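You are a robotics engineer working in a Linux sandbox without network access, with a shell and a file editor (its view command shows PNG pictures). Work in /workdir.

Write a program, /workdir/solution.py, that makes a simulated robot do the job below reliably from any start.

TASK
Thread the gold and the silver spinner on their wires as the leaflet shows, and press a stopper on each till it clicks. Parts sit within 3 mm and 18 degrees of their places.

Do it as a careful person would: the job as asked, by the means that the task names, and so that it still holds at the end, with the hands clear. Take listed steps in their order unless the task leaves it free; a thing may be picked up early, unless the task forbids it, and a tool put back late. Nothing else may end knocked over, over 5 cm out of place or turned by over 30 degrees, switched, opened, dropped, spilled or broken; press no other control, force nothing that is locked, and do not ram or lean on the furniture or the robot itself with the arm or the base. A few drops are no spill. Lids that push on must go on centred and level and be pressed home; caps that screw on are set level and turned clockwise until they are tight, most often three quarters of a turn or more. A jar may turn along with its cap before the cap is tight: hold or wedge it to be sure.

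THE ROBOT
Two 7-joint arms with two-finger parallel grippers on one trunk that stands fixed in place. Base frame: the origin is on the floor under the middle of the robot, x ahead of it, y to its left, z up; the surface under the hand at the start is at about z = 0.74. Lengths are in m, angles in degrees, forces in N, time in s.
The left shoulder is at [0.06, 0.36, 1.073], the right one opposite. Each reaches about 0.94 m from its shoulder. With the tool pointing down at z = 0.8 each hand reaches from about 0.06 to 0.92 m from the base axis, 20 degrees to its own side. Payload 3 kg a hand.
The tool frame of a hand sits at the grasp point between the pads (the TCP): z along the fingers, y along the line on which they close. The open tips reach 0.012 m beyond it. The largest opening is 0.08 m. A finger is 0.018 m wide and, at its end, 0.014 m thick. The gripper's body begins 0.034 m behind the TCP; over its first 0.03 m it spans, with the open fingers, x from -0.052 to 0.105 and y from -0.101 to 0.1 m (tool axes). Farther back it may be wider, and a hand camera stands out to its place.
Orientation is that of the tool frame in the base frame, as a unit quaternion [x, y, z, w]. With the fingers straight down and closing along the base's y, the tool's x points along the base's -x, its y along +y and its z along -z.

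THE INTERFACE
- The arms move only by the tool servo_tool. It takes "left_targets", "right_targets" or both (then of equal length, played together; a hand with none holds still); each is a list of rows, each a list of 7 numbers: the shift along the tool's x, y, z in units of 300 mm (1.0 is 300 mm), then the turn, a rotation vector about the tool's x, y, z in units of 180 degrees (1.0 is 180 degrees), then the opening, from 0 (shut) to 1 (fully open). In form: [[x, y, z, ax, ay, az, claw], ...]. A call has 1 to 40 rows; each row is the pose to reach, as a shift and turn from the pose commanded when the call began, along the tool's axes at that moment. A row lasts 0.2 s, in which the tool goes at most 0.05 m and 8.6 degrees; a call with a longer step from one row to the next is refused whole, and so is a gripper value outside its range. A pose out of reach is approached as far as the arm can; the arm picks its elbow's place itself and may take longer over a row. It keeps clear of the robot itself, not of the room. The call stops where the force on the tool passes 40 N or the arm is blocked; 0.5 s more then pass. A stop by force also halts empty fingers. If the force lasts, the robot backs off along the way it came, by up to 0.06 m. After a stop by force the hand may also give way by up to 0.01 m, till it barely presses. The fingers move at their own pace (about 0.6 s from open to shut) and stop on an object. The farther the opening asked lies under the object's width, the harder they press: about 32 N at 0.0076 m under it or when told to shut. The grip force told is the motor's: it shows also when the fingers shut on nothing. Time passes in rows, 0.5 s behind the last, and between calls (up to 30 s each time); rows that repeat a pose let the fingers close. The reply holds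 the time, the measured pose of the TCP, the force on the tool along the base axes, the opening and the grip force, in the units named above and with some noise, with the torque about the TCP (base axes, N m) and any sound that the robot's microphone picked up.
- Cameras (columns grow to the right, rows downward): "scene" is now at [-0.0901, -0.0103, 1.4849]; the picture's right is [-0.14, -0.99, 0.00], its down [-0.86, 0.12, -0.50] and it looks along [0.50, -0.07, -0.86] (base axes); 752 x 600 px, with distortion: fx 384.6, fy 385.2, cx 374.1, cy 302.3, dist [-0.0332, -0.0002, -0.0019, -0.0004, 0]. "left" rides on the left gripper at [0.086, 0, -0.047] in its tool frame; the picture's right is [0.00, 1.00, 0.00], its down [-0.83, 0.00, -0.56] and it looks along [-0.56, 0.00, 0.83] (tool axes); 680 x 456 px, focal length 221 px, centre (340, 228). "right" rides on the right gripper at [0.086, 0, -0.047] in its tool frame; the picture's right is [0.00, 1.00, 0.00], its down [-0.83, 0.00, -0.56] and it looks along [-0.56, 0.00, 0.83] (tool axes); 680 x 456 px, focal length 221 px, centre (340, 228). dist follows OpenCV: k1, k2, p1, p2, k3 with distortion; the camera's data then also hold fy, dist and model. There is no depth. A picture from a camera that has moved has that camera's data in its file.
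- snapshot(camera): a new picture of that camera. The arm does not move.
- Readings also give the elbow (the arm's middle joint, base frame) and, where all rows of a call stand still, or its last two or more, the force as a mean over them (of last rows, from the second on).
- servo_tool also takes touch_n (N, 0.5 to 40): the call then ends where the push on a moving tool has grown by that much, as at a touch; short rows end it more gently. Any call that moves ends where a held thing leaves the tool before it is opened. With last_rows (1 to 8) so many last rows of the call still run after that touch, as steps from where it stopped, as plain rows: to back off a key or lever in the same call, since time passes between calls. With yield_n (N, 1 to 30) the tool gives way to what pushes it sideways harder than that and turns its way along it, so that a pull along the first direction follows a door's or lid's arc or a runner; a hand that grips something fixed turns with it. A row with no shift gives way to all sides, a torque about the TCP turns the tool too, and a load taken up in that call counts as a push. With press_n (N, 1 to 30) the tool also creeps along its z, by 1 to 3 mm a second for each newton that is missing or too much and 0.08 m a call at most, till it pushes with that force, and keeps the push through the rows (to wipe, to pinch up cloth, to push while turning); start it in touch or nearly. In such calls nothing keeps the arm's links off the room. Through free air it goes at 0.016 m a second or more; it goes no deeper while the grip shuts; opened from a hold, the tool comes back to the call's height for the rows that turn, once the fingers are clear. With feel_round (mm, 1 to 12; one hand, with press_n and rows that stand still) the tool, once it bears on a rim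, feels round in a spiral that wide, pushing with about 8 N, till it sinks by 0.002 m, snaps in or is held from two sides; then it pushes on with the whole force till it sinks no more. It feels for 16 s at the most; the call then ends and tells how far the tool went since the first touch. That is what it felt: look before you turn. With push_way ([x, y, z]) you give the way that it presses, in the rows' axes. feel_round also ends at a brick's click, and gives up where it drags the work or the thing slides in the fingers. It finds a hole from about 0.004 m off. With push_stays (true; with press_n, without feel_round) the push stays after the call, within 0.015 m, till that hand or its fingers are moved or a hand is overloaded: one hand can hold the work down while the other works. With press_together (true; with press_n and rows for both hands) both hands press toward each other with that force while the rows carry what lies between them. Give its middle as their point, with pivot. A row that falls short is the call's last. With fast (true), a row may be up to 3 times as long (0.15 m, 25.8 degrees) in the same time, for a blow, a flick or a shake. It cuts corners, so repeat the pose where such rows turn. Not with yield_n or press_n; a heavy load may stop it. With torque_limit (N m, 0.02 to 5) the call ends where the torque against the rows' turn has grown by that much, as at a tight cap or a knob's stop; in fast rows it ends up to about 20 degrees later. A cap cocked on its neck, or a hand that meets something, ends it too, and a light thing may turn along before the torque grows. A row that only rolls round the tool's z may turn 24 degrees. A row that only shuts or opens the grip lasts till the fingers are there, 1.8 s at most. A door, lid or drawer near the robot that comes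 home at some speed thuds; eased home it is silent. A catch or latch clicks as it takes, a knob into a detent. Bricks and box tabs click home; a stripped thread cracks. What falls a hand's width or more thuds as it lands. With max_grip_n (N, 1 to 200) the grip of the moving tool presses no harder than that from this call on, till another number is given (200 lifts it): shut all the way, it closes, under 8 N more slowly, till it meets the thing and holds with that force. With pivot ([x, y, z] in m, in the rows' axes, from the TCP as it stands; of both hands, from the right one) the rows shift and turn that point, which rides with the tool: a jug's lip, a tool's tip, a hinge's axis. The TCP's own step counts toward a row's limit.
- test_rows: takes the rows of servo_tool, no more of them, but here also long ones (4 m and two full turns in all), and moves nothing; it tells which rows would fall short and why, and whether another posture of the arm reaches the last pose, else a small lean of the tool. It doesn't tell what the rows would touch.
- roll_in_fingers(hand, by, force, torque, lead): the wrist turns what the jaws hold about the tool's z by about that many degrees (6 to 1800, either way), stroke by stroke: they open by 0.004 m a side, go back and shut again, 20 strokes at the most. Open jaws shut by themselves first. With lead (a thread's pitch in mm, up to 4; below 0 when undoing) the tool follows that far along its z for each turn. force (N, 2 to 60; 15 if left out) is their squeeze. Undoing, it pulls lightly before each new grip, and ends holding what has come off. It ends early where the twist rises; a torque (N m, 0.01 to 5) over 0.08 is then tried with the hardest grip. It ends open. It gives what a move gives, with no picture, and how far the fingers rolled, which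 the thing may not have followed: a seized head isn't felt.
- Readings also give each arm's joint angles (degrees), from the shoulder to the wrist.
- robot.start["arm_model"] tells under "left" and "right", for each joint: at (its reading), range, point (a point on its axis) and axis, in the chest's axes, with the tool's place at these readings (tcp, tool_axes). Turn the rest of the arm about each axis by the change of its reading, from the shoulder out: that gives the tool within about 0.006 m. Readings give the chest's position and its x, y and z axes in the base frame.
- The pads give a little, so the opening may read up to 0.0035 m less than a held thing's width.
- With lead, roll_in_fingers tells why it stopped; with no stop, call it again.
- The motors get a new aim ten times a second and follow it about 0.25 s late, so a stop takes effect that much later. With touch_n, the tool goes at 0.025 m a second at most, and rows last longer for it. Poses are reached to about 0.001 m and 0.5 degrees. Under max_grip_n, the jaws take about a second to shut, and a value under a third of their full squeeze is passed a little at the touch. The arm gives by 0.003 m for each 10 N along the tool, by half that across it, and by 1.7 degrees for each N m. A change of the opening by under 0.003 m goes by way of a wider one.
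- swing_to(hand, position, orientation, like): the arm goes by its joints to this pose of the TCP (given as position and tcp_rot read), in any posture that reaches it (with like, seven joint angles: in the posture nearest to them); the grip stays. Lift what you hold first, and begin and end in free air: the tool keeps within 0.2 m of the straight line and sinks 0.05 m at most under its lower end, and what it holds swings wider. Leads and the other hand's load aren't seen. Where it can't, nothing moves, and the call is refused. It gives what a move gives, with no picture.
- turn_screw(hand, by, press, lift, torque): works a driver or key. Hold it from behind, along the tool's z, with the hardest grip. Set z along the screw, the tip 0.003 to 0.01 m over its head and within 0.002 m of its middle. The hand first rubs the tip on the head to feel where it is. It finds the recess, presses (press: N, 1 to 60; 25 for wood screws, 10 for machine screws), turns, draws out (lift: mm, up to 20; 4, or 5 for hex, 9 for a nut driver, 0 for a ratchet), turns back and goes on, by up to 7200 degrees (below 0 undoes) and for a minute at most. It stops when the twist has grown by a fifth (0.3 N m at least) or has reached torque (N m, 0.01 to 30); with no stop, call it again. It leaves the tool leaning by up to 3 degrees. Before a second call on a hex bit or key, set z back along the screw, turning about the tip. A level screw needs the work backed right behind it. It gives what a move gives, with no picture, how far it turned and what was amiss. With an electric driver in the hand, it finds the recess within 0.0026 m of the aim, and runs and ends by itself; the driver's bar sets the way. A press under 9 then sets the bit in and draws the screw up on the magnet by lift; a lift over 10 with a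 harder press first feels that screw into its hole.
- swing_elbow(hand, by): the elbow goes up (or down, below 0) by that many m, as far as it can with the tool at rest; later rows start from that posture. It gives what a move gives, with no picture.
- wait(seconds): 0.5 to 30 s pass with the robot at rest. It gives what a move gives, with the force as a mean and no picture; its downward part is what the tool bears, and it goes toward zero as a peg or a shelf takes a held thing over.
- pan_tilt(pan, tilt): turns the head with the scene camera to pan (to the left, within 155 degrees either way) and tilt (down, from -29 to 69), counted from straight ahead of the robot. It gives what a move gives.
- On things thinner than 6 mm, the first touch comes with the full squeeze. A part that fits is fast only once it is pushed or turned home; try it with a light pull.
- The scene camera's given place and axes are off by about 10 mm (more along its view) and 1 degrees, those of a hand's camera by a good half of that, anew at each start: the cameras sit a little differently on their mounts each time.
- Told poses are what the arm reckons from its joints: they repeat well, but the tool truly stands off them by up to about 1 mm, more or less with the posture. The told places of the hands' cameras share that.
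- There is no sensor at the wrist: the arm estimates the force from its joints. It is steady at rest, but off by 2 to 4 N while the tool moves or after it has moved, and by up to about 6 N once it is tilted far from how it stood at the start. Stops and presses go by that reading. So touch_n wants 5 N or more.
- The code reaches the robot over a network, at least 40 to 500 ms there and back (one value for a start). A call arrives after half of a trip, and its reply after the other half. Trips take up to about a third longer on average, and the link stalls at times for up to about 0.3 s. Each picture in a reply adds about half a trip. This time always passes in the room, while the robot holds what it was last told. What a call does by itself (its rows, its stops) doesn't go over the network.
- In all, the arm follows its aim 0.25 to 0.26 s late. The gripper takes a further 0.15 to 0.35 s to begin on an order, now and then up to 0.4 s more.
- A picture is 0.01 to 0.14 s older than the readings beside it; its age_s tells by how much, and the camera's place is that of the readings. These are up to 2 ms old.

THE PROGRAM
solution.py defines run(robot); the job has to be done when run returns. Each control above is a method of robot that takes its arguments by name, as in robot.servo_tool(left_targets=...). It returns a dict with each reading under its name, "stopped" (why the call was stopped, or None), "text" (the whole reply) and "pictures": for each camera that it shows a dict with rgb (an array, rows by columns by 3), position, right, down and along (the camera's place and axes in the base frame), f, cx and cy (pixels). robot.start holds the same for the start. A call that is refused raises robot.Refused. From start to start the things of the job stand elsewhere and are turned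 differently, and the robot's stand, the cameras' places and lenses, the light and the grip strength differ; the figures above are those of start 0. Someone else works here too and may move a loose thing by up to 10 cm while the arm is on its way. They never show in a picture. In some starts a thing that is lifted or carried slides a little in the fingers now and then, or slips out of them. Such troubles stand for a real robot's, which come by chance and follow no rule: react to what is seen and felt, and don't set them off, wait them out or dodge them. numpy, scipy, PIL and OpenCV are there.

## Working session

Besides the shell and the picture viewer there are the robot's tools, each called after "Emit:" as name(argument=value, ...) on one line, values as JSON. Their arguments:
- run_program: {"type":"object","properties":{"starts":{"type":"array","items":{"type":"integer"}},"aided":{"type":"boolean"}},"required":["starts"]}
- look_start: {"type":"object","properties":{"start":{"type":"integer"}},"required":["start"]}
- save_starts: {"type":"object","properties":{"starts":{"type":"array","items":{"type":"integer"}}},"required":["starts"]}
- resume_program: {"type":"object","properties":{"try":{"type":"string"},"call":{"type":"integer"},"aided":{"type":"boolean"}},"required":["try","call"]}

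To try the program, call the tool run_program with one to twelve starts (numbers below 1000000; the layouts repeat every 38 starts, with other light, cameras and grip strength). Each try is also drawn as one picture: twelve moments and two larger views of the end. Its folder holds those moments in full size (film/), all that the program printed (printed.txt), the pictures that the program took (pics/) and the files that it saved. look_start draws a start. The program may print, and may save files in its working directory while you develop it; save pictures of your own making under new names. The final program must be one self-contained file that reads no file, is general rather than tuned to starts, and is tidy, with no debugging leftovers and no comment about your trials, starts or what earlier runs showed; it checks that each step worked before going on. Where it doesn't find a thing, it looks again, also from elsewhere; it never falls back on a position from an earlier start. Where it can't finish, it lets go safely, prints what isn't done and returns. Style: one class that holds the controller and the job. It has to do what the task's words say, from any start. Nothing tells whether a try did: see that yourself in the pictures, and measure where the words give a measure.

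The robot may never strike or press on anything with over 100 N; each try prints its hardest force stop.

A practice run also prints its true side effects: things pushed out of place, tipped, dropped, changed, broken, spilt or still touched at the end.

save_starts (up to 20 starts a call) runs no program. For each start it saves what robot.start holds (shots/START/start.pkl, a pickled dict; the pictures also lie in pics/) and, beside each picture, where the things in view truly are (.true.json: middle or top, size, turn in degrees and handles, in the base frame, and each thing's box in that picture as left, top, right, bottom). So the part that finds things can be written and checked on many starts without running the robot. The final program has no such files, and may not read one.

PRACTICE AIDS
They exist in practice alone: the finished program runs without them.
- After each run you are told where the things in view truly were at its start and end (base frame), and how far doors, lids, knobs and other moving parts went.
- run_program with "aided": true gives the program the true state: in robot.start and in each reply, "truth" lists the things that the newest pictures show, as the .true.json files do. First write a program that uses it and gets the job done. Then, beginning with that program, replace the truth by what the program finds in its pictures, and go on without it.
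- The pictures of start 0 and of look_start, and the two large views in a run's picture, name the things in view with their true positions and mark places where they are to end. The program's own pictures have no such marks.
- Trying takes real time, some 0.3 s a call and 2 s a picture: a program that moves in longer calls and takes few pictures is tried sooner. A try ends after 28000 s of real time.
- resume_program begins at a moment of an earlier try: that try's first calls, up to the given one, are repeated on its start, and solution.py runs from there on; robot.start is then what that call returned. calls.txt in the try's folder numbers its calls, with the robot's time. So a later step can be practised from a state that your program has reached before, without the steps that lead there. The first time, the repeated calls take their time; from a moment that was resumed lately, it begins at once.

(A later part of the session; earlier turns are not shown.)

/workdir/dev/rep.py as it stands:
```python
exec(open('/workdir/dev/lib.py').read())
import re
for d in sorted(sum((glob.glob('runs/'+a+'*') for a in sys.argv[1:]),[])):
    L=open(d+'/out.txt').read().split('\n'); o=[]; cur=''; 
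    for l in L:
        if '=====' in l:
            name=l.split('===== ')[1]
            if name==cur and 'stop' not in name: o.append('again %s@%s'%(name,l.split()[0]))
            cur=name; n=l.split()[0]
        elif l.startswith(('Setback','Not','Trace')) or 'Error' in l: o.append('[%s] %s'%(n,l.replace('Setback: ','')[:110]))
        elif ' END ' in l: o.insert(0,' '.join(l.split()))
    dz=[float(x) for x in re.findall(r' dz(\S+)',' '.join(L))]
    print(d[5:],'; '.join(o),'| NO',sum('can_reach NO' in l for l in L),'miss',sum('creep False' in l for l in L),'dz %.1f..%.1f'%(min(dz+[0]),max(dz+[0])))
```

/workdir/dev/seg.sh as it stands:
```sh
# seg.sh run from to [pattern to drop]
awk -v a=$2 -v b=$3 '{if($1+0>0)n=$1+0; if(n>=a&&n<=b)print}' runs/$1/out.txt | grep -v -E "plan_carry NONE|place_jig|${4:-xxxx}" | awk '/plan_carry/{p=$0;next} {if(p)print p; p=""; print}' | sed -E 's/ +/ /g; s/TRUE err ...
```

Emit:
run_program(starts=[116,117,118,119,123,124,126,128,131,140,141,142], aided=true)

```text
start 116: the program ran to its end; ended at 1539 s after 835 calls; force stops 0; side effects: none; picture: runs/032_start116/film.png
truly, at the start (base frame, m): spinner jig middle [0.532, -0.015, 0.811], turned -17.0 degrees; red bead middle [0.654, 0.384, 0.747], turned -108.0 degrees; brass spinner body middle [0.745, 0.155, 0.753], turned 33.0 degrees; yellow bead middle [0.751, 0.331, 0.746], turned 20.0 degrees; black bead middle [0.681, 0.196, 0.76], turned 92.0 degrees; gold spinner blade middle [0.595, 0.153, 0.748], turned 165.0 degrees; orange bead middle [0.609, 0.253, 0.76], turned 92.0 degrees; green bead middle [0.7, -0.146, 0.756], turned -158.0 degrees; nickel spinner body middle [0.555, -0.364, 0.753], turned 39.0 degrees; white bead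 middle [0.754, -0.14, 0.746], turned 115.0 degrees; blue bead middle [0.67, -0.152, 0.76], turned -95.0 degrees; silver spinner blade middle [0.744, -0.224, 0.744], turned 41.0 degrees; pink bead middle [0.595, -0.206, 0.76], turned -95.0 degrees; wire stopper middle [0.712, -0.006, 0.746], turned -51.0 degrees; wire stopper middle [0.731, -0.372, 0.746], turned 36.0 degrees; gold spinner board middle [0.634, 0.254, 0.769], turned -88.0 degrees
truly, at the end (base frame, m): spinner jig middle [0.532, -0.015, 0.811], turned -17.0 degrees; red bead middle [0.48, 0.001, 0.794], turned -110.0 degrees; brass spinner body middle [0.48, 0.001, 0.815], turned 36.0 degrees; yellow bead middle [0.479, 0.002, 0.834], turned 19.0 degrees; black bead middle [0.48, 0.002, 0.845], turned 79.0 degrees; gold spinner blade middle [0.469, 0.004, 0.84], turned 168.0 degrees; orange bead middle [0.48, 0.001, 0.867], turned 96.0 degrees; green bead middle [0.585, -0.031, 0.794], turned -152.0 degrees; nickel spinner body middle [0.584, -0.031, 0.815], turned 45.0 degrees; white bead middle [0.585, -0.031, 0.834], turned 111.0 degrees; blue bead middle [0.584, -0.031, 0.845], turned -89.0 degrees; silver spinner blade middle [0.596, -0.033, 0.84], turned -12.0 degrees; pink bead middle [0.585, -0.031, 0.867], turned -100.0 degrees; wire stopper middle [0.48, 0.001, 0.881], turned -52.0 degrees; wire stopper middle [0.585, -0.031, 0.881], turned 29.0 degrees

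start 117: the program ran to its end; ended at 1483 s after 872 calls; force stops 0; side effects: none; picture: runs/032_start117/film.png
truly, at the start (base frame, m): spinner jig middle [0.704, -0.129, 0.811], turned 4.0 degrees; red bead middle [0.82, 0.29, 0.747], turned 162.0 degrees; brass spinner body middle [0.841, -0.108, 0.753], turned -109.0 degrees; yellow bead middle [0.782, -0.036, 0.746], turned 37.0 degrees; black bead middle [0.776, 0.062, 0.76], turned 87.0 degrees; gold spinner blade middle [0.869, 0.035, 0.747], turned 114.0 degrees; orange bead middle [0.71, 0.126, 0.76], turned 87.0 degrees; green bead middle [0.636, -0.28, 0.747], turned -7.0 degrees; nickel spinner body middle [0.688, -0.199, 0.746], turned -154.0 degrees; white bead middle [0.658, -0.376, 0.755], turned 5.0 degrees; blue bead middle [0.804, -0.284, 0.76], turned -97.0 degrees; silver spinner blade middle [0.694, -0.43, 0.75], turned -61.0 degrees; pink bead middle [0.727, -0.335, 0.76], turned -97.0 degrees; wire stopper middle [0.875, 0.137, 0.746], turned -150.0 degrees; wire stopper middle [0.86, -0.194, 0.746], turned -71.0 degrees; gold spinner board middle [0.735, 0.125, 0.769], turned -93.0 degrees
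truly, at the end (base frame, m): spinner jig middle [0.612, -0.108, 0.811], turned 4.0 degrees; red bead middle [0.557, -0.111, 0.794], turned 160.0 degrees; brass spinner body middle [0.557, -0.111, 0.815], turned -91.0 degrees; yellow bead middle [0.558, -0.111, 0.834], turned 18.0 degrees; black bead middle [0.558, -0.112, 0.845], turned 89.0 degrees; gold spinner blade middle [0.546, -0.113, 0.84], turned -175.0 degrees; orange bead middle [0.557, -0.112, 0.867], turned 89.0 degrees; green bead middle [0.667, -0.105, 0.794], turned -12.0 degrees; nickel spinner body middle [0.667, -0.105, 0.815], turned 132.0 degrees; white bead middle [0.668, -0.104, 0.834], turned 0.0 degrees; silver spinner blade middle [0.678, -0.104, 0.84], turned 2.0 degrees; wire stopper middle [0.667, -0.104, 0.881], turned -157.0 degrees; wire stopper middle [0.557, -0.111, 0.881], turned -17.0 degrees

start 118: the program ran to its end; ended at 1540 s after 972 calls; force stops 0; side effects: none; picture: runs/032_start118/film.png
truly, at the start (base frame, m): spinner jig middle [0.676, -0.148, 0.811], turned -145.0 degrees; red bead middle [0.738, 0.19, 0.756], turned 68.0 degrees; brass spinner body middle [0.616, -0.031, 0.753], turned -52.0 degrees; yellow bead middle [0.811, 0.142, 0.755], turned 136.0 degrees; black bead middle [0.78, 0.053, 0.76], turned 90.0 degrees; gold spinner blade middle [0.652, 0.142, 0.748], turned 40.0 degrees; orange bead middle [0.71, 0.114, 0.76], turned 90.0 degrees; green bead middle [0.833, -0.536, 0.747], turned -23.0 degrees; nickel spinner body middle [0.843, -0.421, 0.753], turned -140.0 degrees; white bead middle [0.706, -0.528, 0.746], turned -21.0 degrees; blue bead middle [0.77, -0.325, 0.76], turned -88.0 degrees; silver spinner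 blade middle [0.845, -0.463, 0.744], turned -87.0 degrees; pink bead middle [0.702, -0.386, 0.76], turned -88.0 degrees; wire stopper middle [0.843, 0.194, 0.746], turned 89.0 degrees; wire stopper middle [0.862, -0.338, 0.746], turned 101.0 degrees; gold spinner board middle [0.735, 0.113, 0.769], turned -90.0 degrees
truly, at the end (base frame, m): spinner jig middle [0.676, -0.148, 0.811], turned -145.0 degrees; red bead middle [0.722, -0.117, 0.794], turned 58.0 degrees; brass spinner body middle [0.722, -0.116, 0.815], turned -44.0 degrees; yellow bead middle [0.722, -0.117, 0.834], turned 128.0 degrees; black bead middle [0.721, -0.117, 0.845], turned 103.0 degrees; gold spinner blade middle [0.731, -0.11, 0.84], turned 34.0 degrees; orange bead middle [0.721, -0.116, 0.867], turned 82.0 degrees; nickel spinner body middle [0.631, -0.179, 0.815], turned -136.0 degrees; white bead middle [0.631, -0.179, 0.834], turned -18.0 degrees; blue bead middle [0.631, -0.18, 0.845], turned -81.0 degrees; silver spinner blade middle [0.622, -0.186, 0.84], turned -146.0 degrees; pink bead middle [0.631, -0.18, 0.867], turned -93.0 degrees; wire stopper middle [0.631, -0.18, 0.881], turned -176.0 degrees; wire stopper middle [0.721, -0.117, 0.881], turned 109.0 degrees

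start 119: the program ran to its end; ended at 1821 s after 1197 calls; force stops 0; side effects: none; picture: runs/032_start119/film.png
truly, at the start (base frame, m): spinner jig middle [0.741, 0.011, 0.811], turned -77.0 degrees; red bead middle [0.88, 0.219, 0.747], turned -179.0 degrees; brass spinner body middle [0.675, 0.357, 0.753], turned 74.0 degrees; yellow bead middle [0.802, 0.139, 0.746], turned 86.0 degrees; black bead middle [0.783, 0.187, 0.76], turned 90.0 degrees; gold spinner blade middle [0.586, 0.244, 0.745], turned -124.0 degrees; orange bead middle [0.713, 0.247, 0.76], turned 90.0 degrees; green bead middle [0.58, -0.057, 0.747], turned 40.0 degrees; nickel spinner body middle [0.728, -0.378, 0.753], turned 65.0 degrees; white bead middle [0.845, -0.223, 0.746], turned -77.0 degrees; blue bead middle [0.783, -0.183, 0.76], turned -90.0 degrees; silver spinner blade middle [0.666, -0.144, 0.75], turned 55.0 degrees; pink bead middle [0.713, -0.243, 0.76], turned -90.0 degrees; wire stopper middle [0.868, 0.045, 0.746], turned -137.0 degrees; wire stopper middle [0.813, -0.235, 0.755], turned -115.0 degrees; gold spinner board middle [0.738, 0.247, 0.769], turned -90.0 degrees
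truly, at the end (base frame, m): spinner jig middle [0.751, -0.026, 0.811], turned -75.0 degrees; red bead middle [0.736, 0.027, 0.794], turned 173.0 degrees; brass spinner body middle [0.737, 0.027, 0.815], turned 56.0 degrees; yellow bead middle [0.736, 0.028, 0.834], turned 87.0 degrees; black bead middle [0.736, 0.028, 0.845], turned 132.0 degrees; gold spinner blade middle [0.734, 0.039, 0.84], turned 106.0 degrees; green bead middle [0.765, -0.078, 0.794], turned 52.0 degrees; nickel spinner body middle [0.765, -0.078, 0.815], turned 74.0 degrees; white bead middle [0.765, -0.078, 0.834], turned -76.0 degrees; blue bead middle [0.765, -0.078, 0.845], turned -88.0 degrees; silver spinner blade middle [0.769, -0.089, 0.84], turned -69.0 degrees; pink bead middle [0.765, -0.079, 0.867], turned -84.0 degrees; wire stopper middle [0.765, -0.079, 0.881], turned -132.0 degrees; wire stopper middle [0.737, 0.027, 0.881], turned 117.0 degrees

start 123: the program ran to its end; ended at 1300 s after 783 calls; force stops 0; side effects: none; picture: runs/032_start123/film.png
truly, at the start (base frame, m): spinner jig middle [0.72, -0.09, 0.811], turned 179.0 degrees; red bead middle [0.864, 0.303, 0.747], turned -22.0 degrees; brass spinner body middle [0.585, 0.063, 0.753], turned 73.0 degrees; yellow bead middle [0.605, 0.188, 0.746], turned 53.0 degrees; gold spinner blade middle [0.753, -0.001, 0.744], turned 12.0 degrees; orange bead middle [0.709, 0.165, 0.76], turned 97.0 degrees; green bead middle [0.613, -0.189, 0.747], turned -76.0 degrees; nickel spinner body middle [0.714, -0.368, 0.762], turned 116.0 degrees; white bead middle [0.851, -0.164, 0.746], turned -104.0 degrees; blue bead middle [0.787, -0.231, 0.76], turned -88.0 degrees; silver spinner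 blade middle [0.692, -0.185, 0.745], turned 29.0 degrees; pink bead middle [0.72, -0.293, 0.76], turned -88.0 degrees; wire stopper middle [0.832, 0.035, 0.746], turned -94.0 degrees; gold spinner board middle [0.734, 0.168, 0.769], turned -83.0 degrees; silver spinner board middle [0.745, -0.292, 0.769], turned -88.0 degrees
truly, at the end (base frame, m): spinner jig middle [0.649, -0.094, 0.811], turned 179.0 degrees; red bead middle [0.704, -0.095, 0.794], turned -51.0 degrees; brass spinner body middle [0.704, -0.094, 0.815], turned 69.0 degrees; yellow bead middle [0.704, -0.095, 0.834], turned 52.0 degrees; black bead middle [0.704, -0.094, 0.845], turned 85.0 degrees; gold spinner blade middle [0.716, -0.094, 0.84], turned -1.0 degrees; orange bead middle [0.704, -0.095, 0.867], turned 93.0 degrees; green bead middle [0.594, -0.093, 0.794], turned -82.0 degrees; nickel spinner body middle [0.595, -0.093, 0.815], turned 113.0 degrees; white bead middle [0.594, -0.093, 0.834], turned -105.0 degrees; blue bead middle [0.595, -0.093, 0.845], turned -83.0 degrees; silver spinner blade middle [0.583, -0.094, 0.84], turned -178.0 degrees; wire stopper middle [0.594, -0.093, 0.881], turned -180.0 degrees; wire stopper middle [0.704, -0.094, 0.881], turned -98.0 degrees

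start 124: the program ran to its end; ended at 959 s after 697 calls; force stops 0; side effects: none; picture: runs/032_start124/film.png
truly, at the start (base frame, m): spinner jig middle [0.614, 0.042, 0.811], turned 179.0 degrees; red bead middle [0.633, 0.325, 0.747], turned -162.0 degrees; brass spinner body middle [0.623, -0.081, 0.753], turned 45.0 degrees; yellow bead middle [0.749, 0.321, 0.755], turned 68.0 degrees; black bead middle [0.801, 0.163, 0.76], turned 87.0 degrees; gold spinner blade middle [0.793, 0.024, 0.744], turned 16.0 degrees; orange bead middle [0.734, 0.226, 0.76], turned 87.0 degrees; green bead middle [0.767, -0.238, 0.756], turned 110.0 degrees; nickel spinner body middle [0.6, -0.147, 0.753], turned 138.0 degrees; white bead middle [0.81, -0.383, 0.746], turned -16.0 degrees; blue bead middle [0.809, -0.192, 0.76], turned -91.0 degrees; silver spinner blade middle [0.601, -0.236, 0.744], turned 65.0 degrees; pink bead middle [0.738, -0.251, 0.76], turned -91.0 degrees; wire stopper middle [0.613, 0.265, 0.746], turned -82.0 degrees; wire stopper middle [0.741, -0.13, 0.746], turned -18.0 degrees; silver spinner board middle [0.763, -0.251, 0.769], turned -91.0 degrees
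truly, at the end (base frame, m): spinner jig middle [0.614, 0.042, 0.811], turned 179.0 degrees; red bead middle [0.669, 0.041, 0.794], turned -171.0 degrees; brass spinner body middle [0.67, 0.04, 0.815], turned 38.0 degrees; yellow bead middle [0.669, 0.041, 0.834], turned 64.0 degrees; black bead middle [0.67, 0.04, 0.845], turned 85.0 degrees; gold spinner blade middle [0.68, 0.04, 0.84], turned -3.0 degrees; orange bead middle [0.67, 0.041, 0.867], turned 81.0 degrees; green bead middle [0.559, 0.043, 0.794], turned 108.0 degrees; nickel spinner body middle [0.559, 0.042, 0.815], turned 136.0 degrees; white bead middle [0.559, 0.042, 0.834], turned -19.0 degrees; blue bead middle [0.559, 0.043, 0.845], turned -92.0 degrees; silver spinner blade middle [0.548, 0.042, 0.84], turned -177.0 degrees; pink bead middle [0.559, 0.043, 0.867], turned -108.0 degrees; wire stopper middle [0.669, 0.041, 0.881], turned -80.0 degrees; wire stopper middle [0.559, 0.043, 0.881], turned -7.0 degrees

start 126: the program ran to its end; ended at 1328 s after 819 calls; force stops 0; side effects: none; picture: runs/032_start126/film.png
truly, at the start (base frame, m): spinner jig middle [0.645, -0.118, 0.811], turned -93.0 degrees; red bead middle [0.729, -0.073, 0.747], turned 143.0 degrees; brass spinner body middle [0.574, 0.203, 0.753], turned 171.0 degrees; yellow bead middle [0.757, 0.117, 0.755], turned -67.0 degrees; black bead middle [0.733, 0.087, 0.76], turned 90.0 degrees; gold spinner blade middle [0.589, 0.044, 0.748], turned 15.0 degrees; orange bead middle [0.663, 0.147, 0.76], turned 90.0 degrees; green bead middle [0.564, -0.347, 0.747], turned 70.0 degrees; nickel spinner body middle [0.783, -0.097, 0.753], turned -166.0 degrees; white bead middle [0.752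, -0.496, 0.746], turned 23.0 degrees; blue bead middle [0.748, -0.278, 0.76], turned -91.0 degrees; silver spinner blade middle [0.786, -0.178, 0.744], turned 79.0 degrees; pink bead middle [0.677, -0.336, 0.76], turned -91.0 degrees; wire stopper middle [0.563, -0.119, 0.746], turned -124.0 degrees; wire stopper middle [0.691, -0.307, 0.755], turned -18.0 degrees; gold spinner board middle [0.688, 0.147, 0.769], turned -90.0 degrees
truly, at the end (base frame, m): spinner jig middle [0.645, -0.118, 0.811], turned -93.0 degrees; brass spinner body middle [0.647, -0.063, 0.815], turned -173.0 degrees; yellow bead middle [0.647, -0.063, 0.834], turned -66.0 degrees; black bead middle [0.648, -0.064, 0.845], turned 84.0 degrees; gold spinner blade middle [0.648, -0.052, 0.84], turned 87.0 degrees; orange bead middle [0.647, -0.063, 0.867], turned 90.0 degrees; green bead middle [0.641, -0.173, 0.794], turned 68.0 degrees; nickel spinner body middle [0.641, -0.173, 0.815], turned -162.0 degrees; white bead middle [0.642, -0.173, 0.834], turned 20.0 degrees; blue bead middle [0.642, -0.173, 0.845], turned -95.0 degrees; silver spinner blade middle [0.643, -0.184, 0.84], turned -87.0 degrees; pink bead middle [0.641, -0.173, 0.867], turned -91.0 degrees; wire stopper middle [0.642, -0.173, 0.881], turned -130.0 degrees; wire stopper middle [0.648, -0.063, 0.881], turned -18.0 degrees

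start 128: the program ran to its end; ended at 1158 s after 787 calls; force stops 0; side effects: none; picture: runs/032_start128/film.png
truly, at the start (base frame, m): spinner jig middle [0.665, -0.067, 0.811], turned -168.0 degrees; red bead middle [0.806, -0.074, 0.747], turned -124.0 degrees; brass spinner body middle [0.852, 0.14, 0.753], turned -142.0 degrees; yellow bead middle [0.851, 0.286, 0.746], turned 52.0 degrees; black bead middle [0.783, 0.137, 0.76], turned 90.0 degrees; gold spinner blade middle [0.851, 0.238, 0.744], turned -43.0 degrees; orange bead middle [0.713, 0.197, 0.76], turned 90.0 degrees; green bead middle [0.86, -0.286, 0.747], turned 73.0 degrees; nickel spinner body middle [0.618, 0.078, 0.753], turned -26.0 degrees; white bead middle [0.606, -0.154, 0.746], turned 107.0 degrees; blue bead middle [0.808, -0.214, 0.76], turned -93.0 degrees; silver spinner blade middle [0.628, -0.289, 0.744], turned -102.0 degrees; pink bead middle [0.734, -0.27, 0.76], turned -93.0 degrees; wire stopper middle [0.702, 0.119, 0.755], turned -70.0 degrees; wire stopper middle [0.661, -0.421, 0.746], turned 66.0 degrees; gold spinner board middle [0.738, 0.197, 0.769], turned -90.0 degrees
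truly, at the end (base frame, m): spinner jig middle [0.665, -0.067, 0.811], turned -168.0 degrees; brass spinner body middle [0.718, -0.057, 0.815], turned -144.0 degrees; yellow bead middle [0.719, -0.056, 0.834], turned 46.0 degrees; black bead middle [0.718, -0.057, 0.845], turned 80.0 degrees; gold spinner blade middle [0.729, -0.053, 0.84], turned 14.0 degrees; orange bead middle [0.719, -0.056, 0.867], turned 95.0 degrees; green bead middle [0.611, -0.079, 0.794], turned 73.0 degrees; nickel spinner body middle [0.61, -0.079, 0.815], turned -22.0 degrees; white bead middle [0.611, -0.078, 0.834], turned 109.0 degrees; blue bead middle [0.611, -0.079, 0.845], turned -98.0 degrees; silver spinner blade middle [0.6, -0.08, 0.84], turned -172.0 degrees; pink bead middle [0.611, -0.079, 0.867], turned -98.0 degrees; wire stopper middle [0.718, -0.056, 0.881], turned -71.0 degrees; wire stopper middle [0.611, -0.079, 0.881], turned 89.0 degrees

start 131: the program ran to its end; ended at 907 s after 674 calls; force stops 0; side effects: none; picture: runs/032_start131/film.png
truly, at the start (base frame, m): spinner jig middle [0.587, 0.048, 0.811], turned -19.0 degrees; red bead middle [0.64, -0.089, 0.747], turned 33.0 degrees; brass spinner body middle [0.686, 0.378, 0.753], turned 58.0 degrees; yellow bead middle [0.735, 0.27, 0.746], turned -8.0 degrees; black bead middle [0.683, 0.187, 0.76], turned 90.0 degrees; gold spinner blade middle [0.564, 0.405, 0.744], turned -57.0 degrees; orange bead middle [0.613, 0.247, 0.76], turned 90.0 degrees; green bead middle [0.563, -0.05, 0.747], turned -38.0 degrees; nickel spinner body middle [0.627, -0.147, 0.762], turned -86.0 degrees; white bead middle [0.76, -0.24, 0.746], turned -4.0 degrees; blue bead middle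 [0.682, -0.185, 0.76], turned -92.0 degrees; silver spinner blade middle [0.706, -0.136, 0.748], turned -127.0 degrees; pink bead middle [0.609, -0.242, 0.76], turned -92.0 degrees; wire stopper middle [0.771, -0.066, 0.746], turned -162.0 degrees; wire stopper middle [0.515, -0.225, 0.746], turned 143.0 degrees; gold spinner board middle [0.638, 0.247, 0.769], turned -90.0 degrees
truly, at the end (base frame, m): spinner jig middle [0.671, 0.032, 0.811], turned -18.0 degrees; red bead middle [0.618, 0.049, 0.794], turned 25.0 degrees; brass spinner body middle [0.619, 0.049, 0.815], turned 81.0 degrees; yellow bead middle [0.618, 0.048, 0.834], turned -8.0 degrees; black bead middle [0.618, 0.049, 0.845], turned 88.0 degrees; gold spinner blade middle [0.608, 0.052, 0.84], turned 162.0 degrees; orange bead middle [0.618, 0.049, 0.867], turned 85.0 degrees; green bead middle [0.723, 0.015, 0.794], turned -37.0 degrees; nickel spinner body middle [0.723, 0.014, 0.815], turned -85.0 degrees; white bead middle [0.723, 0.014, 0.834], turned 2.0 degrees; blue bead middle [0.723, 0.014, 0.845], turned -85.0 degrees; silver spinner blade middle [0.734, 0.012, 0.84], turned -18.0 degrees; pink bead middle [0.723, 0.015, 0.867], turned -89.0 degrees; wire stopper middle [0.618, 0.049, 0.881], turned -161.0 degrees; wire stopper middle [0.723, 0.015, 0.881], turned 143.0 degrees

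start 140: the program ran to its end; ended at 1134 s after 659 calls; force stops 0; side effects: none; picture: runs/032_start140/film.png
truly, at the start (base frame, m): spinner jig middle [0.566, 0.033, 0.811], turned 14.0 degrees; red bead middle [0.819, 0.319, 0.747], turned 82.0 degrees; brass spinner body middle [0.578, 0.321, 0.753], turned -122.0 degrees; yellow bead middle [0.758, 0.261, 0.755], turned 165.0 degrees; black bead middle [0.744, 0.187, 0.76], turned 89.0 degrees; gold spinner blade middle [0.659, 0.414, 0.744], turned -157.0 degrees; orange bead middle [0.675, 0.248, 0.76], turned 89.0 degrees; green bead middle [0.69, -0.069, 0.747], turned -88.0 degrees; nickel spinner body middle [0.814, -0.189, 0.753], turned 55.0 degrees; white bead middle [0.827, -0.14, 0.746], turned 126.0 degrees; blue bead middle [0.705, -0.187, 0.76], turned -95.0 degrees; silver spinner blade middle [0.754, -0.011, 0.744], turned 85.0 degrees; pink bead middle [0.63, -0.24, 0.76], turned -95.0 degrees; wire stopper middle [0.554, 0.19, 0.746], turned -55.0 degrees; wire stopper middle [0.795, -0.222, 0.746], turned 34.0 degrees; silver spinner board middle [0.655, -0.242, 0.769], turned -95.0 degrees
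truly, at the end (base frame, m): spinner jig middle [0.564, -0.054, 0.811], turned 15.0 degrees; red bead middle [0.511, -0.069, 0.794], turned 84.0 degrees; brass spinner body middle [0.512, -0.069, 0.815], turned -124.0 degrees; black bead middle [0.512, -0.068, 0.845], turned 96.0 degrees; gold spinner blade middle [0.501, -0.072, 0.84], turned -163.0 degrees; orange bead middle [0.511, -0.069, 0.867], turned 81.0 degrees; green bead middle [0.617, -0.04, 0.794], turned -86.0 degrees; nickel spinner body middle [0.618, -0.04, 0.815], turned 51.0 degrees; white bead middle [0.617, -0.039, 0.834], turned 156.0 degrees; blue bead middle [0.618, -0.039, 0.845], turned -100.0 degrees; silver spinner blade middle [0.628, -0.038, 0.84], turned 9.0 degrees; pink bead middle [0.618, -0.039, 0.867], turned -90.0 degrees; wire stopper middle [0.511, -0.068, 0.881], turned -64.0 degrees; wire stopper middle [0.617, -0.039, 0.881], turned 28.0 degrees

start 141: the program ran to its end; ended at 1243 s after 806 calls; force stops 0; side effects: none; picture: runs/032_start141/film.png
truly, at the start (base frame, m): spinner jig middle [0.596, 0.068, 0.811], turned -3.0 degrees; red bead middle [0.493, -0.005, 0.747], turned -84.0 degrees; brass spinner body middle [0.638, 0.383, 0.753], turned -87.0 degrees; yellow bead middle [0.554, 0.386, 0.746], turned 163.0 degrees; black bead middle [0.686, 0.186, 0.76], turned 86.0 degrees; gold spinner blade middle [0.511, 0.252, 0.744], turned 47.0 degrees; orange bead middle [0.621, 0.251, 0.76], turned 86.0 degrees; green bead middle [0.605, -0.376, 0.747], turned 103.0 degrees; nickel spinner body middle [0.591, -0.124, 0.753], turned 103.0 degrees; white bead middle [0.749, -0.362, 0.746], turned 102.0 degrees; blue bead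 middle [0.683, -0.183, 0.76], turned -90.0 degrees; silver spinner blade middle [0.494, -0.33, 0.744], turned 60.0 degrees; pink bead middle [0.613, -0.243, 0.76], turned -90.0 degrees; wire stopper middle [0.529, 0.317, 0.746], turned 119.0 degrees; wire stopper middle [0.582, -0.077, 0.746], turned 158.0 degrees; gold spinner board middle [0.646, 0.249, 0.769], turned -94.0 degrees
truly, at the end (base frame, m): spinner jig middle [0.648, -0.004, 0.811], turned 3.0 degrees; red bead middle [0.593, -0.007, 0.794], turned -83.0 degrees; brass spinner body middle [0.594, -0.008, 0.815], turned -93.0 degrees; yellow bead middle [0.593, -0.007, 0.834], turned 164.0 degrees; black bead middle [0.594, -0.007, 0.845], turned 80.0 degrees; gold spinner blade middle [0.582, -0.007, 0.84], turned 177.0 degrees; orange bead middle [0.593, -0.007, 0.867], turned -124.0 degrees; green bead middle [0.703, -0.002, 0.794], turned 97.0 degrees; nickel spinner body middle [0.703, -0.002, 0.815], turned 106.0 degrees; white bead middle [0.703, -0.002, 0.834], turned 151.0 degrees; blue bead middle [0.703, -0.001, 0.845], turned -74.0 degrees; silver spinner blade middle [0.714, -0.001, 0.84], turned 1.0 degrees; pink bead middle [0.703, -0.001, 0.867], turned -89.0 degrees; wire stopper middle [0.703, -0.001, 0.881], turned 117.0 degrees; wire stopper middle [0.593, -0.007, 0.881], turned 163.0 degrees

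start 142: the program ran to its end; ended at 1202 s after 715 calls; force stops 0; side effects: none; picture: runs/032_start142/film.png
truly, at the start (base frame, m): spinner jig middle [0.748, -0.022, 0.811], turned -85.0 degrees; red bead middle [0.636, 0.034, 0.747], turned -148.0 degrees; brass spinner body middle [0.7, 0.208, 0.762], turned -121.0 degrees; yellow bead middle [0.518, -0.002, 0.746], turned 128.0 degrees; black bead middle [0.672, 0.16, 0.76], turned 92.0 degrees; gold spinner blade middle [0.484, 0.046, 0.744], turned 79.0 degrees; orange bead middle [0.6, 0.218, 0.76], turned 92.0 degrees; green bead middle [0.562, -0.354, 0.756], turned -105.0 degrees; nickel spinner body middle [0.56, 0.047, 0.753], turned 16.0 degrees; white bead middle [0.665, -0.125, 0.746], turned 62.0 degrees; blue bead middle [0.673, -0.215, 0.76], turned -86.0 degrees; silver spinner blade middle [0.646, -0.468, 0.744], turned 111.0 degrees; pink bead middle [0.607, -0.28, 0.76], turned -86.0 degrees; wire stopper middle [0.577, 0.264, 0.755], turned -130.0 degrees; wire stopper middle [0.674, -0.405, 0.746], turned 98.0 degrees; silver spinner board middle [0.632, -0.278, 0.769], turned -86.0 degrees
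truly, at the end (base frame, m): spinner jig middle [0.748, -0.022, 0.811], turned -85.0 degrees; red bead middle [0.743, 0.032, 0.794], turned -142.0 degrees; brass spinner body middle [0.743, 0.033, 0.815], turned -122.0 degrees; yellow bead middle [0.743, 0.033, 0.834], turned 123.0 degrees; black bead middle [0.743, 0.032, 0.845], turned 0.0 degrees; gold spinner blade middle [0.741, 0.044, 0.84], turned 102.0 degrees; orange bead middle [0.743, 0.033, 0.867], turned 103.0 degrees; green bead middle [0.752, -0.076, 0.794], turned -109.0 degrees; nickel spinner body middle [0.752, -0.077, 0.815], turned 109.0 degrees; silver spinner blade middle [0.753, -0.088, 0.84], turned -86.0 degrees; wire stopper middle [0.743, 0.033, 0.881], turned -134.0 degrees; wire stopper middle [0.752, -0.077, 0.881], turned 90.0 degrees
```

```bash
cd /workdir; cp -r src old/src_032; OMP_NUM_THREADS=1 python dev/rep.py 032; for s in 116 117 118 119 123 124 126 128 131 140 141 142; do echo -n "$s: "; grep "choose_plan" runs/032_start$s/out.txt | awk '{printf "%s:%s%s ",$1,$4,$5}'; echo; done
```

```text
032_start116 835 1538 END cpu 429 [7, 7]; again gold blade@413; again gold blade@462; again gold blade@510 | NO 0 miss 2 dz -1.4..1.8
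032_start117 872 1482 END cpu 540 [7, 7]; again gold blade@449; again gold blade@506 | NO 0 miss 2 dz -1.9..0.9
032_start118 972 1540 END cpu 719 [7, 7]; again gold blade@423; again silver blade@558; again silver blade@615; again silver blade@666 | NO 0 miss 5 dz -1.3..3.8
032_start119 1197 1821 END cpu 621 [7, 7]; [395] the gold blade is not in the fingers.; again gold blade@432; [784] the fingers met something on their way down.; [805] there is no way to grip the grey stopper.; [1015] the grey stopper doesn't go onto its wire. | NO 0 miss 9 dz -2.7..7.0
032_start123 783 1300 END cpu 546 [7, 7]; again silver blade@467; again silver blade@518 | NO 0 miss 3 dz -1.1..2.6
032_start124 697 959 END cpu 426 [7, 7]; [0] the red bead isn't where it was seen.; again red bead@44 | NO 0 miss 2 dz -1.8..1.7
032_start126 819 1328 END cpu 435 [7, 7]; again silver blade@498; [710] the grey stopper isn't where it was seen. | NO 0 miss 2 dz -1.2..1.4
032_start128 787 1158 END cpu 465 [7, 7]; again gold blade@427; again gold blade@477 | NO 0 miss 3 dz -0.8..2.9
032_start131 674 907 END cpu 243 [7, 7] | NO 0 miss 2 dz -1.6..3.1
032_start140 659 1134 END cpu 227 [7, 7] | NO 0 miss 2 dz -1.6..1.8
032_start141 806 1243 END cpu 208 [7, 7]; [529] the orange bead is not in the fingers.; again orange bead@553; again orange bead@610 | NO 0 miss 2 dz -1.3..2.5
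032_start142 715 1202 END cpu 415 [7, 7] | NO 0 miss 4 dz -0.7..1.2
116: 369:push6.7 388:push6.7 401:push6.7 424:push8.8 439:push8.8 450:push8.6 488:lay6.1 499:lay5.6 
117: 398:push21.0 415:push20.4 426:push19.3 436:push10.4 466:lay9.0 483:lay8.2 495:lay7.9 
118: 381:lay7.7 399:push6.9 411:push6.8 511:push8.1 531:push7.6 545:push7.4 572:push10.2 589:push9.7 602:push9.5 626:push11.5 642:push11.4 653:push11.3 
119: 723:shove12.0 729:shove12.1 837:push9.5 851:push9.3 970:lay4.2 1004:lay4.1 
123: 427:push9.0 444:push8.3 455:push7.6 479:push9.3 494:push9.3 506:push9.1 
124: 260:lay5.1 
126: 454:push7.7 473:push7.2 486:push7.0 
128: 385:layby 402:push9.0 416:push8.5 440:lay6.6 455:lay6.7 466:lay6.3 
131: 
140: 
141: 570:lay5.0 587:lay6.5 599:lay6.1 
142: 
```

```bash
cd /workdir; W=170 sh dev/seg.sh 032_start119 715 1197 "fit_jig|plan_carry NONE" | cut -c1-165 | awk '/plan_carry/{c++; if(c>2) next} !/plan_carry/{c=0} {print}' | head -150
```

```text
 719 1045 sight_on_wire gold blade 0.55 dz-0.6 [728. 64.8 856. ] t8 y104 E [ 0.2 -0.3 -0.4] t9 y104 
 719 1045 sight_on_wire grey stopper 0.53 dz1.3 [728. 65. 881.8] t0 y103 E [-0. 0. 0.8] t0 y-119 
 719 1045 ===== grey stopper
 719 1045 plan_push NONE (15s)
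 719 1045 plan_carry l c8.8(5.1,1.2) p30>30 w12 o[-4.5 8. ] 
 719 1045 plan_shove l c12.0 to [750.8 -30.4 740. ] t0 y-77 (12s)
 723 1078 choose_plan shove 12.0 (26s)
 727 1084 sight 0.54/0.54 b0.00 [867.8 45.2 746.6] t0 y0 E [-0.2 0.2 0.6] t0 y-137 
 727 1084 plan_push NONE (16s)
 727 1084 plan_carry l c9.3(6.0,0.8) p30>30 w12 o[-3. 9.] 
 727 1084 plan_shove l c12.3 to [750.8 -30.4 740. ] t0 y-77 (10s)
 729 1084 choose_plan shove 12.1 (26s)
 742 1131 plan_nudge [751.1 -23.4 740. ] t0 y-76 l c3.3 lean8 to [752.8 -29.9 740. ] t0 y-76 
 756 1152 plan_nudge [750.9 -25.2 740. ] t0 y-75 l c3.0 lean8 to [752.1 -30. 740. ] t0 y-75 
 770 1172 plan_nudge [751. -25.8 740. ] t0 y-75 l c3.0 lean8 to [752.1 -30. 740. ] t0 y-75 
 784 1191 plan_nudge [750.7 -26.4 740. ] t0 y-75 NONE 
 784 1191 ===== grey stopper
 786 1191 plan_carry l c10.8(5.6,1.0) p40>40 w12 o[-6. 9.] 
 791 1198 sight 0.36/0.36 b0.00 [867.9 45.6 746.4] t0 y-0 E [-0.1 0.6 0.4] t0 y-137 
 794 1202 sight 0.42/0.44 b0.00 [867.5 45. 746.5] t0 y0 E [-0.5 0. 0.5] t0 y-137 
 797 1205 sight 0.46/0.40 b0.00 [867.6 45. 746.4] t0 y0 E [-0.4 0. 0.4] t0 y-137 
 799 1205 plan_carry l c10.5(5.4,0.8) p40>40 w12 o[-6. 9.] 
 803 1207 ! row 6 (left hand): F changed by as much as was asked None [865.8 45.5 765.1] [-1.1, -2.8, -1.6]
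Setback: the fingers met something on their way down.
 805 1210 ! pop [865.6 45.5 815.2] [-3.2, -1.2, -0.7]
 805 1213 ===== grey stopper
 807 1220 plan_push NONE (17s)
 807 1220 plan_shove NONE 
 811 1242 sight 0.47/0.47 b0.00 [868.2 45.2 746.6] t0 y0 E [0.2 0.2 0.6] t0 y-137 
 817 1252 sight 0.53/0.53 b0.00 [867.9 45.1 747. ] t0 y0 E [-0.1 0.1 1. ] t0 y-137 
Setback: there is no way to grip the grey stopper.
 819 1255 ===== grey stopper
 831 1276 find_parts 1 of 1 (4s)
 833 1276 plan_carry l c10.1(5.8,1.0) p40>40 w12 o[-4.5 9. ] 
 835 1276 plan_push l c9.1 o78 lean33 by [-15.8 79.7] -> [854.9 115.4 747.3] t0 y-13 (19s)
 837 1276 choose_plan push 9.5 (20s)
 839 1305 sight 0.52/0.52 b0.00 [867.9 44.9 746.4] t0 y0 E [-0.1 -0.1 0.4] t0 y-137 
 842 1308 sight 0.53/0.49 b0.00 [867.8 45. 746.4] t0 y0 E [-0.2 -0. 0.4] t0 y-137 
 845 1312 sight 0.51/0.43 b0.00 [867.8 45. 747. ] t0 y0 E [-0.2 0. 1. ] t0 y-137 
 847 1312 plan_carry l c9.9(5.9,0.7) p40>40 w12 o[-4.5 9. ] 
 849 1312 plan_push l c8.3 o78 lean33 by [-33.2 76.5] -> [839.6 114.2 747. ] t0 y-16 (19s)
 851 1312 choose_plan push 9.3 (20s)
 859 1343 creep True 759.2:0/0 758.4:1/1 757.6:1/2 757.4:2/2 757.2:3/1
 863 1352 ===== grey stopper
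 875 1367 find_parts 1 of 1 
 875 1367 plan_carry l c5.9(2.2,1.1) p30>30 w12 o[-3. 9.] 
 882 1380 sight 0.53/0.53 b0.00 [866. 83.6 746.5] t0 y-0 E [-1. -0.4 0.5] t0 y-137 
 885 1383 sight 0.52/0.45 b0.00 [866. 83.5 746.4] t0 y0 E [-1. -0.5 0.4] t0 y-137 
 888 1386 sight 0.53/0.50 b0.00 [866.1 83.4 746.3] t0 y-0 E [-0.9 -0.6 0.3] t0 y-137 
 888 1386 plan_carry l c5.2(1.2,0.7) p30>30 w12 o[-4.5 9. ] 
 894 1393 set_jaws width 11.0 F[-1. -0.5 -2.1] 
 904 1406 sight_in_hand 0.27 moved [-0.4 0. -0.7] turned [-0. 0. -0.] E [-1.2 0.4 0.5] t0 y-131 
 904 1406 sight_in_hand 0.27 moved [-0.4 0. -0.7] turned [-0. 0. -0.] E [-1.2 0.4 0.5] t0 y-131 
 904 1406 sight_in_hand 0.28 moved [-0.4 0. -0.7] turned [-0. -0.8 -0. ] E [-1.2 0.4 0.5] t0 y-131 
 912 1417 creep True 899.6:0/0 897.1:0/1 895.2:0/1 894.3:-1/1
 916 1421 ! snap [764.2 -78.9 890.8] [0.1, -2.7, -1.7]
 916 1422 creep False 893.2:0/0 892.2:-0/1 891.7:2/1 890.8:0/1
 923 1430 sight_on_wire silver blade 0.54 dz-0.5 [764.7 -79.2 856.1] t9 y-69 E [-0.3 -0.5 -0.5] t9 y-70 
 923 1430 sight_on_wire grey stopper 0.41 dz1.0 [764.7 -79.2 881.5] t0 y-75 E [-0.3 -0.2 0.5] t0 y-132 
 927 1434 sight_on_wire silver blade 0.51 dz0.1 [764.9 -79. 856.7] t8 y-69 E [-0.2 -0.4 0.2] t9 y-70 
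 927 1434 sight_on_wire grey stopper 0.48 dz2.0 [765.1 -79.1 882.5] t0 y-75 E [ 0.1 -0.1 1.5] t0 y-132 
 932 1442 sight_on_wire gold blade 0.40 dz1.3 [736.6 27.1 857.9] t10 y-124 E [0.6 0.3 1. ] t9 y-126 
 932 1442 sight_on_wire grey stopper -0.42 dz-2.7 [736.5 27. 877.8] t0 y105 E [-28.5 106. -3.2] t0 y-132 
 937 1449 sight_on_wire gold blade 0.66 dz-0.4 [736.2 27.3 856.2] t9 y-126 E [-0.1 0.3 -0.4] t9 y-126 
 937 1449 sight_on_wire grey stopper -1.93 dz5.2 [736.1 27. 885.7] t0 y105 E [-28.9 106. 4.7] t0 y-132 
 943 1459 sight_on_wire gold blade 0.41 dz0.3 [736. 26.8 856.9] t9 y-140 E [-2.2 1.8 0.2] t9 y-126 
 943 1459 sight_on_wire grey stopper -2.06 dz2.0 [736.1 27.2 882.5] t0 y105 E [-28.9 106.2 1.5] t0 y-132 
 949 1471 sight_on_wire gold blade 0.66 dz-0.3 [736.4 27.3 856.3] t9 y-126 E [-0.1 0.4 -0.3] t9 y-126 
 949 1471 sight_on_wire grey stopper -1.96 dz7.0 [735.9 27.3 887.5] t1 y105 E [-29.1 106.3 6.5] t0 y-132 
 949 1471 ===== grey stopper
 964 1489 find_parts 1 of 1 grey:0.42 (4s)
 968 1501 plan_carry r c1.6(0.2,0.1) p0>0 w17 o[-0. 8.] 
 970 1501 choose_plan lay 4.2 
 972 1505 sight 0.26/0.26 b0.00 [686.9 -77.7 745.9] t90 y-102 E [-0.1 0.3 -0.1] t90 y-17 
 975 1508 sight 0.19/0.18 b-0.06 [689.1 -77.4 745.7] t90 y-110 E [ 2.1 0.6 -0.3] t90 y-17 
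 978 1511 sight 0.19/0.13 b-0.22 [689.3 -77.3 745.1] t90 y71 E [ 2.3 0.7 -0.9] t90 y-17 
 984 1522 sight 0.18/0.10 b0.30 [687.4 -78.5 746. ] t90 y75 E [ 0.4 -0.5 0. ] t90 y-17 
 989 1529 sight 0.25/0.41 b0.30 [687.4 -78.5 745.9] t90 y72 E [ 0.4 -0.5 -0.1] t90 y-17 
 995 1538 sight 0.24/0.20 b0.25 [687.4 -78.5 745.9] t90 y72 E [ 0.4 -0.5 -0.1] t90 y-17 
1000 1545 sight 0.27/0.10 b0.25 [687.4 -78.5 746. ] t90 y65 E [ 0.4 -0.5 0. ] t90 y-17 
1002 1545 plan_carry r c1.5(0.1,0.1) p0>0 w17 o[-0. 8.] 
1004 1545 choose_plan lay 4.1 
1008 1554 set_jaws width 14.4 F[ 1.8 -0.3 2.1] 
1015 1565 ===== grey stopper
1015 1565 plan_carry r c5.1(0.5,4.2) p0>90 w12 o[-1.5 6. ] 
1020 1570 sight 0.29/0.29 b0.00 [603. -59.7 745.9] t90 y78 E [ 0. -0.7 -0.1] t90 y-16 
1022 1572 sight 0.28/0.27 b0.00 [602.9 -59.6 746. ] t90 y64 E [-0.1 -0.6 0. ] t90 y-16 
1025 1575 sight 0.21/0.14 b0.00 [603.3 -58. 746.1] t0 y-0 E [0.3 1. 0.1] t90 y-16 
1025 1575 plan_carry r c1.8(0.1,0.4) p0>0 w12 o[-0. 8.] 
1031 1582 set_jaws width 11.0 F[1.8 0.2 1.2] 
1038 1590 sight_in_hand 0.22 moved [-0. 0. -0.1] turned [-0. -0. 0.] E [-1. 0.2 -0.1] t90 y-16 
1038 1590 sight_in_hand 0.22 moved [-0. 0. -0.1] turned [-0. -0. 0.] E [-1. 0.2 -0.1] t90 y-16 
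1038 1590 sight_in_hand 0.37 moved [-0.3 0. -0.6] turned [ -0.1 -20.8 -0. ] E [-1.3 0.2 -0.6] t90 y-16 
1045 1600 creep False 897.5:0/0 896.4:1/1 896.1:4/1
1047 1602 sight_in_hand 0.21 moved [-0. 0. -0.] turned [-0. -0. 0.] E [-1.3 -0.3 -0. ] t90 y-16 
1047 1602 sight_in_hand 0.21 moved [-0. 0. -0.] turned [-0. -0. 0.] E [-1.3 -0.3 -0. ] t90 y-16 
1047 1602 sight_in_hand 0.38 moved [-0.3 0. -0.5] turned [ -0. -21.7 -0. ] E [-1.6 -0.3 -0.6] t90 y-16 
1053 1609 creep False 897.3:0/0 896.4:2/0 896.3:5/0
1055 1611 sight_in_hand 0.21 moved [-0.5 0. -0.8] turned [ 0. -0. -0.] E [-1.5 0.4 -0.7] t90 y-16 
1055 1611 sight_in_hand 0.21 moved [-0.5 0. -0.8] turned [ 0. -0. -0.] E [-1.5 0.4 -0.7] t90 y-16 
1055 1611 sight_in_hand 0.40 moved [-0.2 0. -0.3] turned [ 0. -21.6 0. ] E [-1.2 0.4 -0.2] t90 y-16 
1059 1616 creep False 897.9:0/0 896.3:2/0 896.2:4/1
1061 1618 sight_in_hand 0.21 moved [-0. 0. -0.] turned [-0. -0. 0.] E [-1. -0.2 0.4] t90 y-16 
1061 1618 sight_in_hand 0.21 moved [-0. 0. -0.] turned [-0. -0. 0.] E [-1. -0.2 0.4] t90 y-16 
1061 1618 sight_in_hand 0.40 moved [-0.3 0. -0.5] turned [ -0. -21.4 -0. ] E [-1.3 -0.2 -0.2] t90 y-16 
1067 1626 creep False 898.4:0/0 896.4:0/1 896.3:3/0 896.2:6/1
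1069 1627 sight_in_hand 0.22 moved [-0. 0. -0.] turned [-0. -0. 0.] E [-0.7 0.3 0.6] t90 y-16 
1069 1627 sight_in_hand 0.22 moved [-0. 0. -0.] turned [-0. -0. 0.] E [-0.7 0.3 0.6] t90 y-16 
1069 1627 sight_in_hand 0.38 moved [-0.3 0. -0.5] turned [ -0. -21.7 -0. ] E [-1. 0.3 0. ] t90 y-16 
1077 1637 creep False 898.1:0/0 896.4:1/0 895.8:3/1 895.3:5/2
1079 1639 sight_in_hand 0.24 moved [-0. 0. -0.1] turned [-0. -0. 0.] E [-1.6 0.3 0.4] t90 y-15 
1079 1639 sight_in_hand 0.24 moved [-0. 0. -0.1] turned [-0. -0. 0.] E [-1.6 0.3 0.4] t90 y-15 
1079 1639 sight_in_hand 0.38 moved [-0.3 0. -0.6] turned [ -0. -21. -0.] E [-1.9 0.3 -0.1] t90 y-15 
Setback: the grey stopper doesn't go onto its wire.
1086 1651 ===== grey stopper
1086 1651 plan_carry r c0.9(0.2,0.4) p0>0 w12 o[-0. 6.] 
1091 1654 sight 0.30/0.30 b0.00 [621. -10.5 746.1] t90 y-111 E [0. 0.5 0.1] t90 y-16 
1093 1656 sight 0.32/0.30 b0.00 [621.4 -10.7 746.1] t90 y-107 E [0.4 0.3 0.1] t90 y-16 
1096 1659 sight 0.36/0.36 b-0.64 [621.8 -9.3 746.3] t90 y68 E [0.8 1.7 0.3] t90 y-16 
1101 1666 sight 0.34/0.30 b0.00 [621.5 -10.5 746. ] t90 y-104 E [ 0.5 0.5 -0. ] t90 y-16 
1107 1677 sight 0.34/0.29 b-0.00 [621.4 -10.6 746.1] t90 y-110 E [0.4 0.4 0.1] t90 y-16 
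1112 1683 sight 0.31/-0.10 b-0.01 [621.4 -10.6 746. ] t90 y-96 E [0.4 0.4 0. ] t90 y-16 
1118 1694 sight 0.32/0.35 b0.56 [621.5 -10.7 746. ] t90 y84 E [0.5 0.3 0. ] t90 y-16 
1118 1694 plan_carry r c6.1(0.5,4.2) p0>90 w12 o[-1.5 8. ] 
1124 1703 sight 0.31/0.22 b0.56 [621.5 -10.7 746. ] t90 y84 E [0.5 0.3 0. ] t90 y-16 
1126 1706 sight 0.32/0.30 b0.56 [621.5 -10.7 746. ] t90 y84 E [0.5 0.3 0. ] t90 y-16 
1129 1709 sight 0.32/0.28 b0.57 [621.5 -10.7 746.1] t90 y83 E [0.5 0.3 0.1] t90 y-16 
1129 1709 plan_carry r c5.7(0.1,4.2) p0>90 w12 o[-1.5 8. ] 
1135 1717 set_jaws width 10.8 F[1.1 1.9 0.9] 
1145 1733 sight_in_hand 0.54 moved [-0. 0. -0.1] turned [-0. 0. 0.] E [-0.2 -0.3 -0. ] t0 y118 
1145 1733 sight_in_hand 0.54 moved [-0. 0. -0.1] turned [-0. 0. 0.] E [-0.2 -0.3 -0. ] t0 y118 
1145 1733 sight_in_hand 0.56 moved [0. 0. 0.] turned [ 0. 2. -0.] E [-0.1 -0.3 0.1] t0 y118 
1153 1744 creep True 891.1:0/0 889.7:2/2 887.1:-2/2 885.4:-1/2
1156 1747 ! snap [730.6 33.5 882.9] [1.1, 0.9, 0.4]
1156 1748 creep False 884.5:0/0 883.9:1/1 882.9:-0/3
1164 1762 sight_on_wire gold blade 0.51 dz-0.1 [736.5 27.6 856.5] t9 y-128 E [-0. 0.6 -0. ] t9 y-127 
1164 1762 sight_on_wire grey stopper 0.57 dz1.3 [736.5 27.6 881.8] t0 y105 E [-0.5 0.6 0.8] t0 y117 
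1164 1762 plan_swing r c3.9 lean8 129>39 
1179 1787 sight_on_wire gold blade 0.55 dz-0.5 [736.6 27.4 856.1] t9 y141 E [ 0.1 0.3 -0.5] t9 y141 
1179 1787 plan_swing r c3.6 lean0 35>0 
1195 1815 sight_on_wire gold blade 0.54 dz-0.3 [736.2 27.2 856.3] t8 y106 E [-0.5 -0.9 -0.1] t9 y106 
1197 1821 END cpu 621 [7, 7]
```

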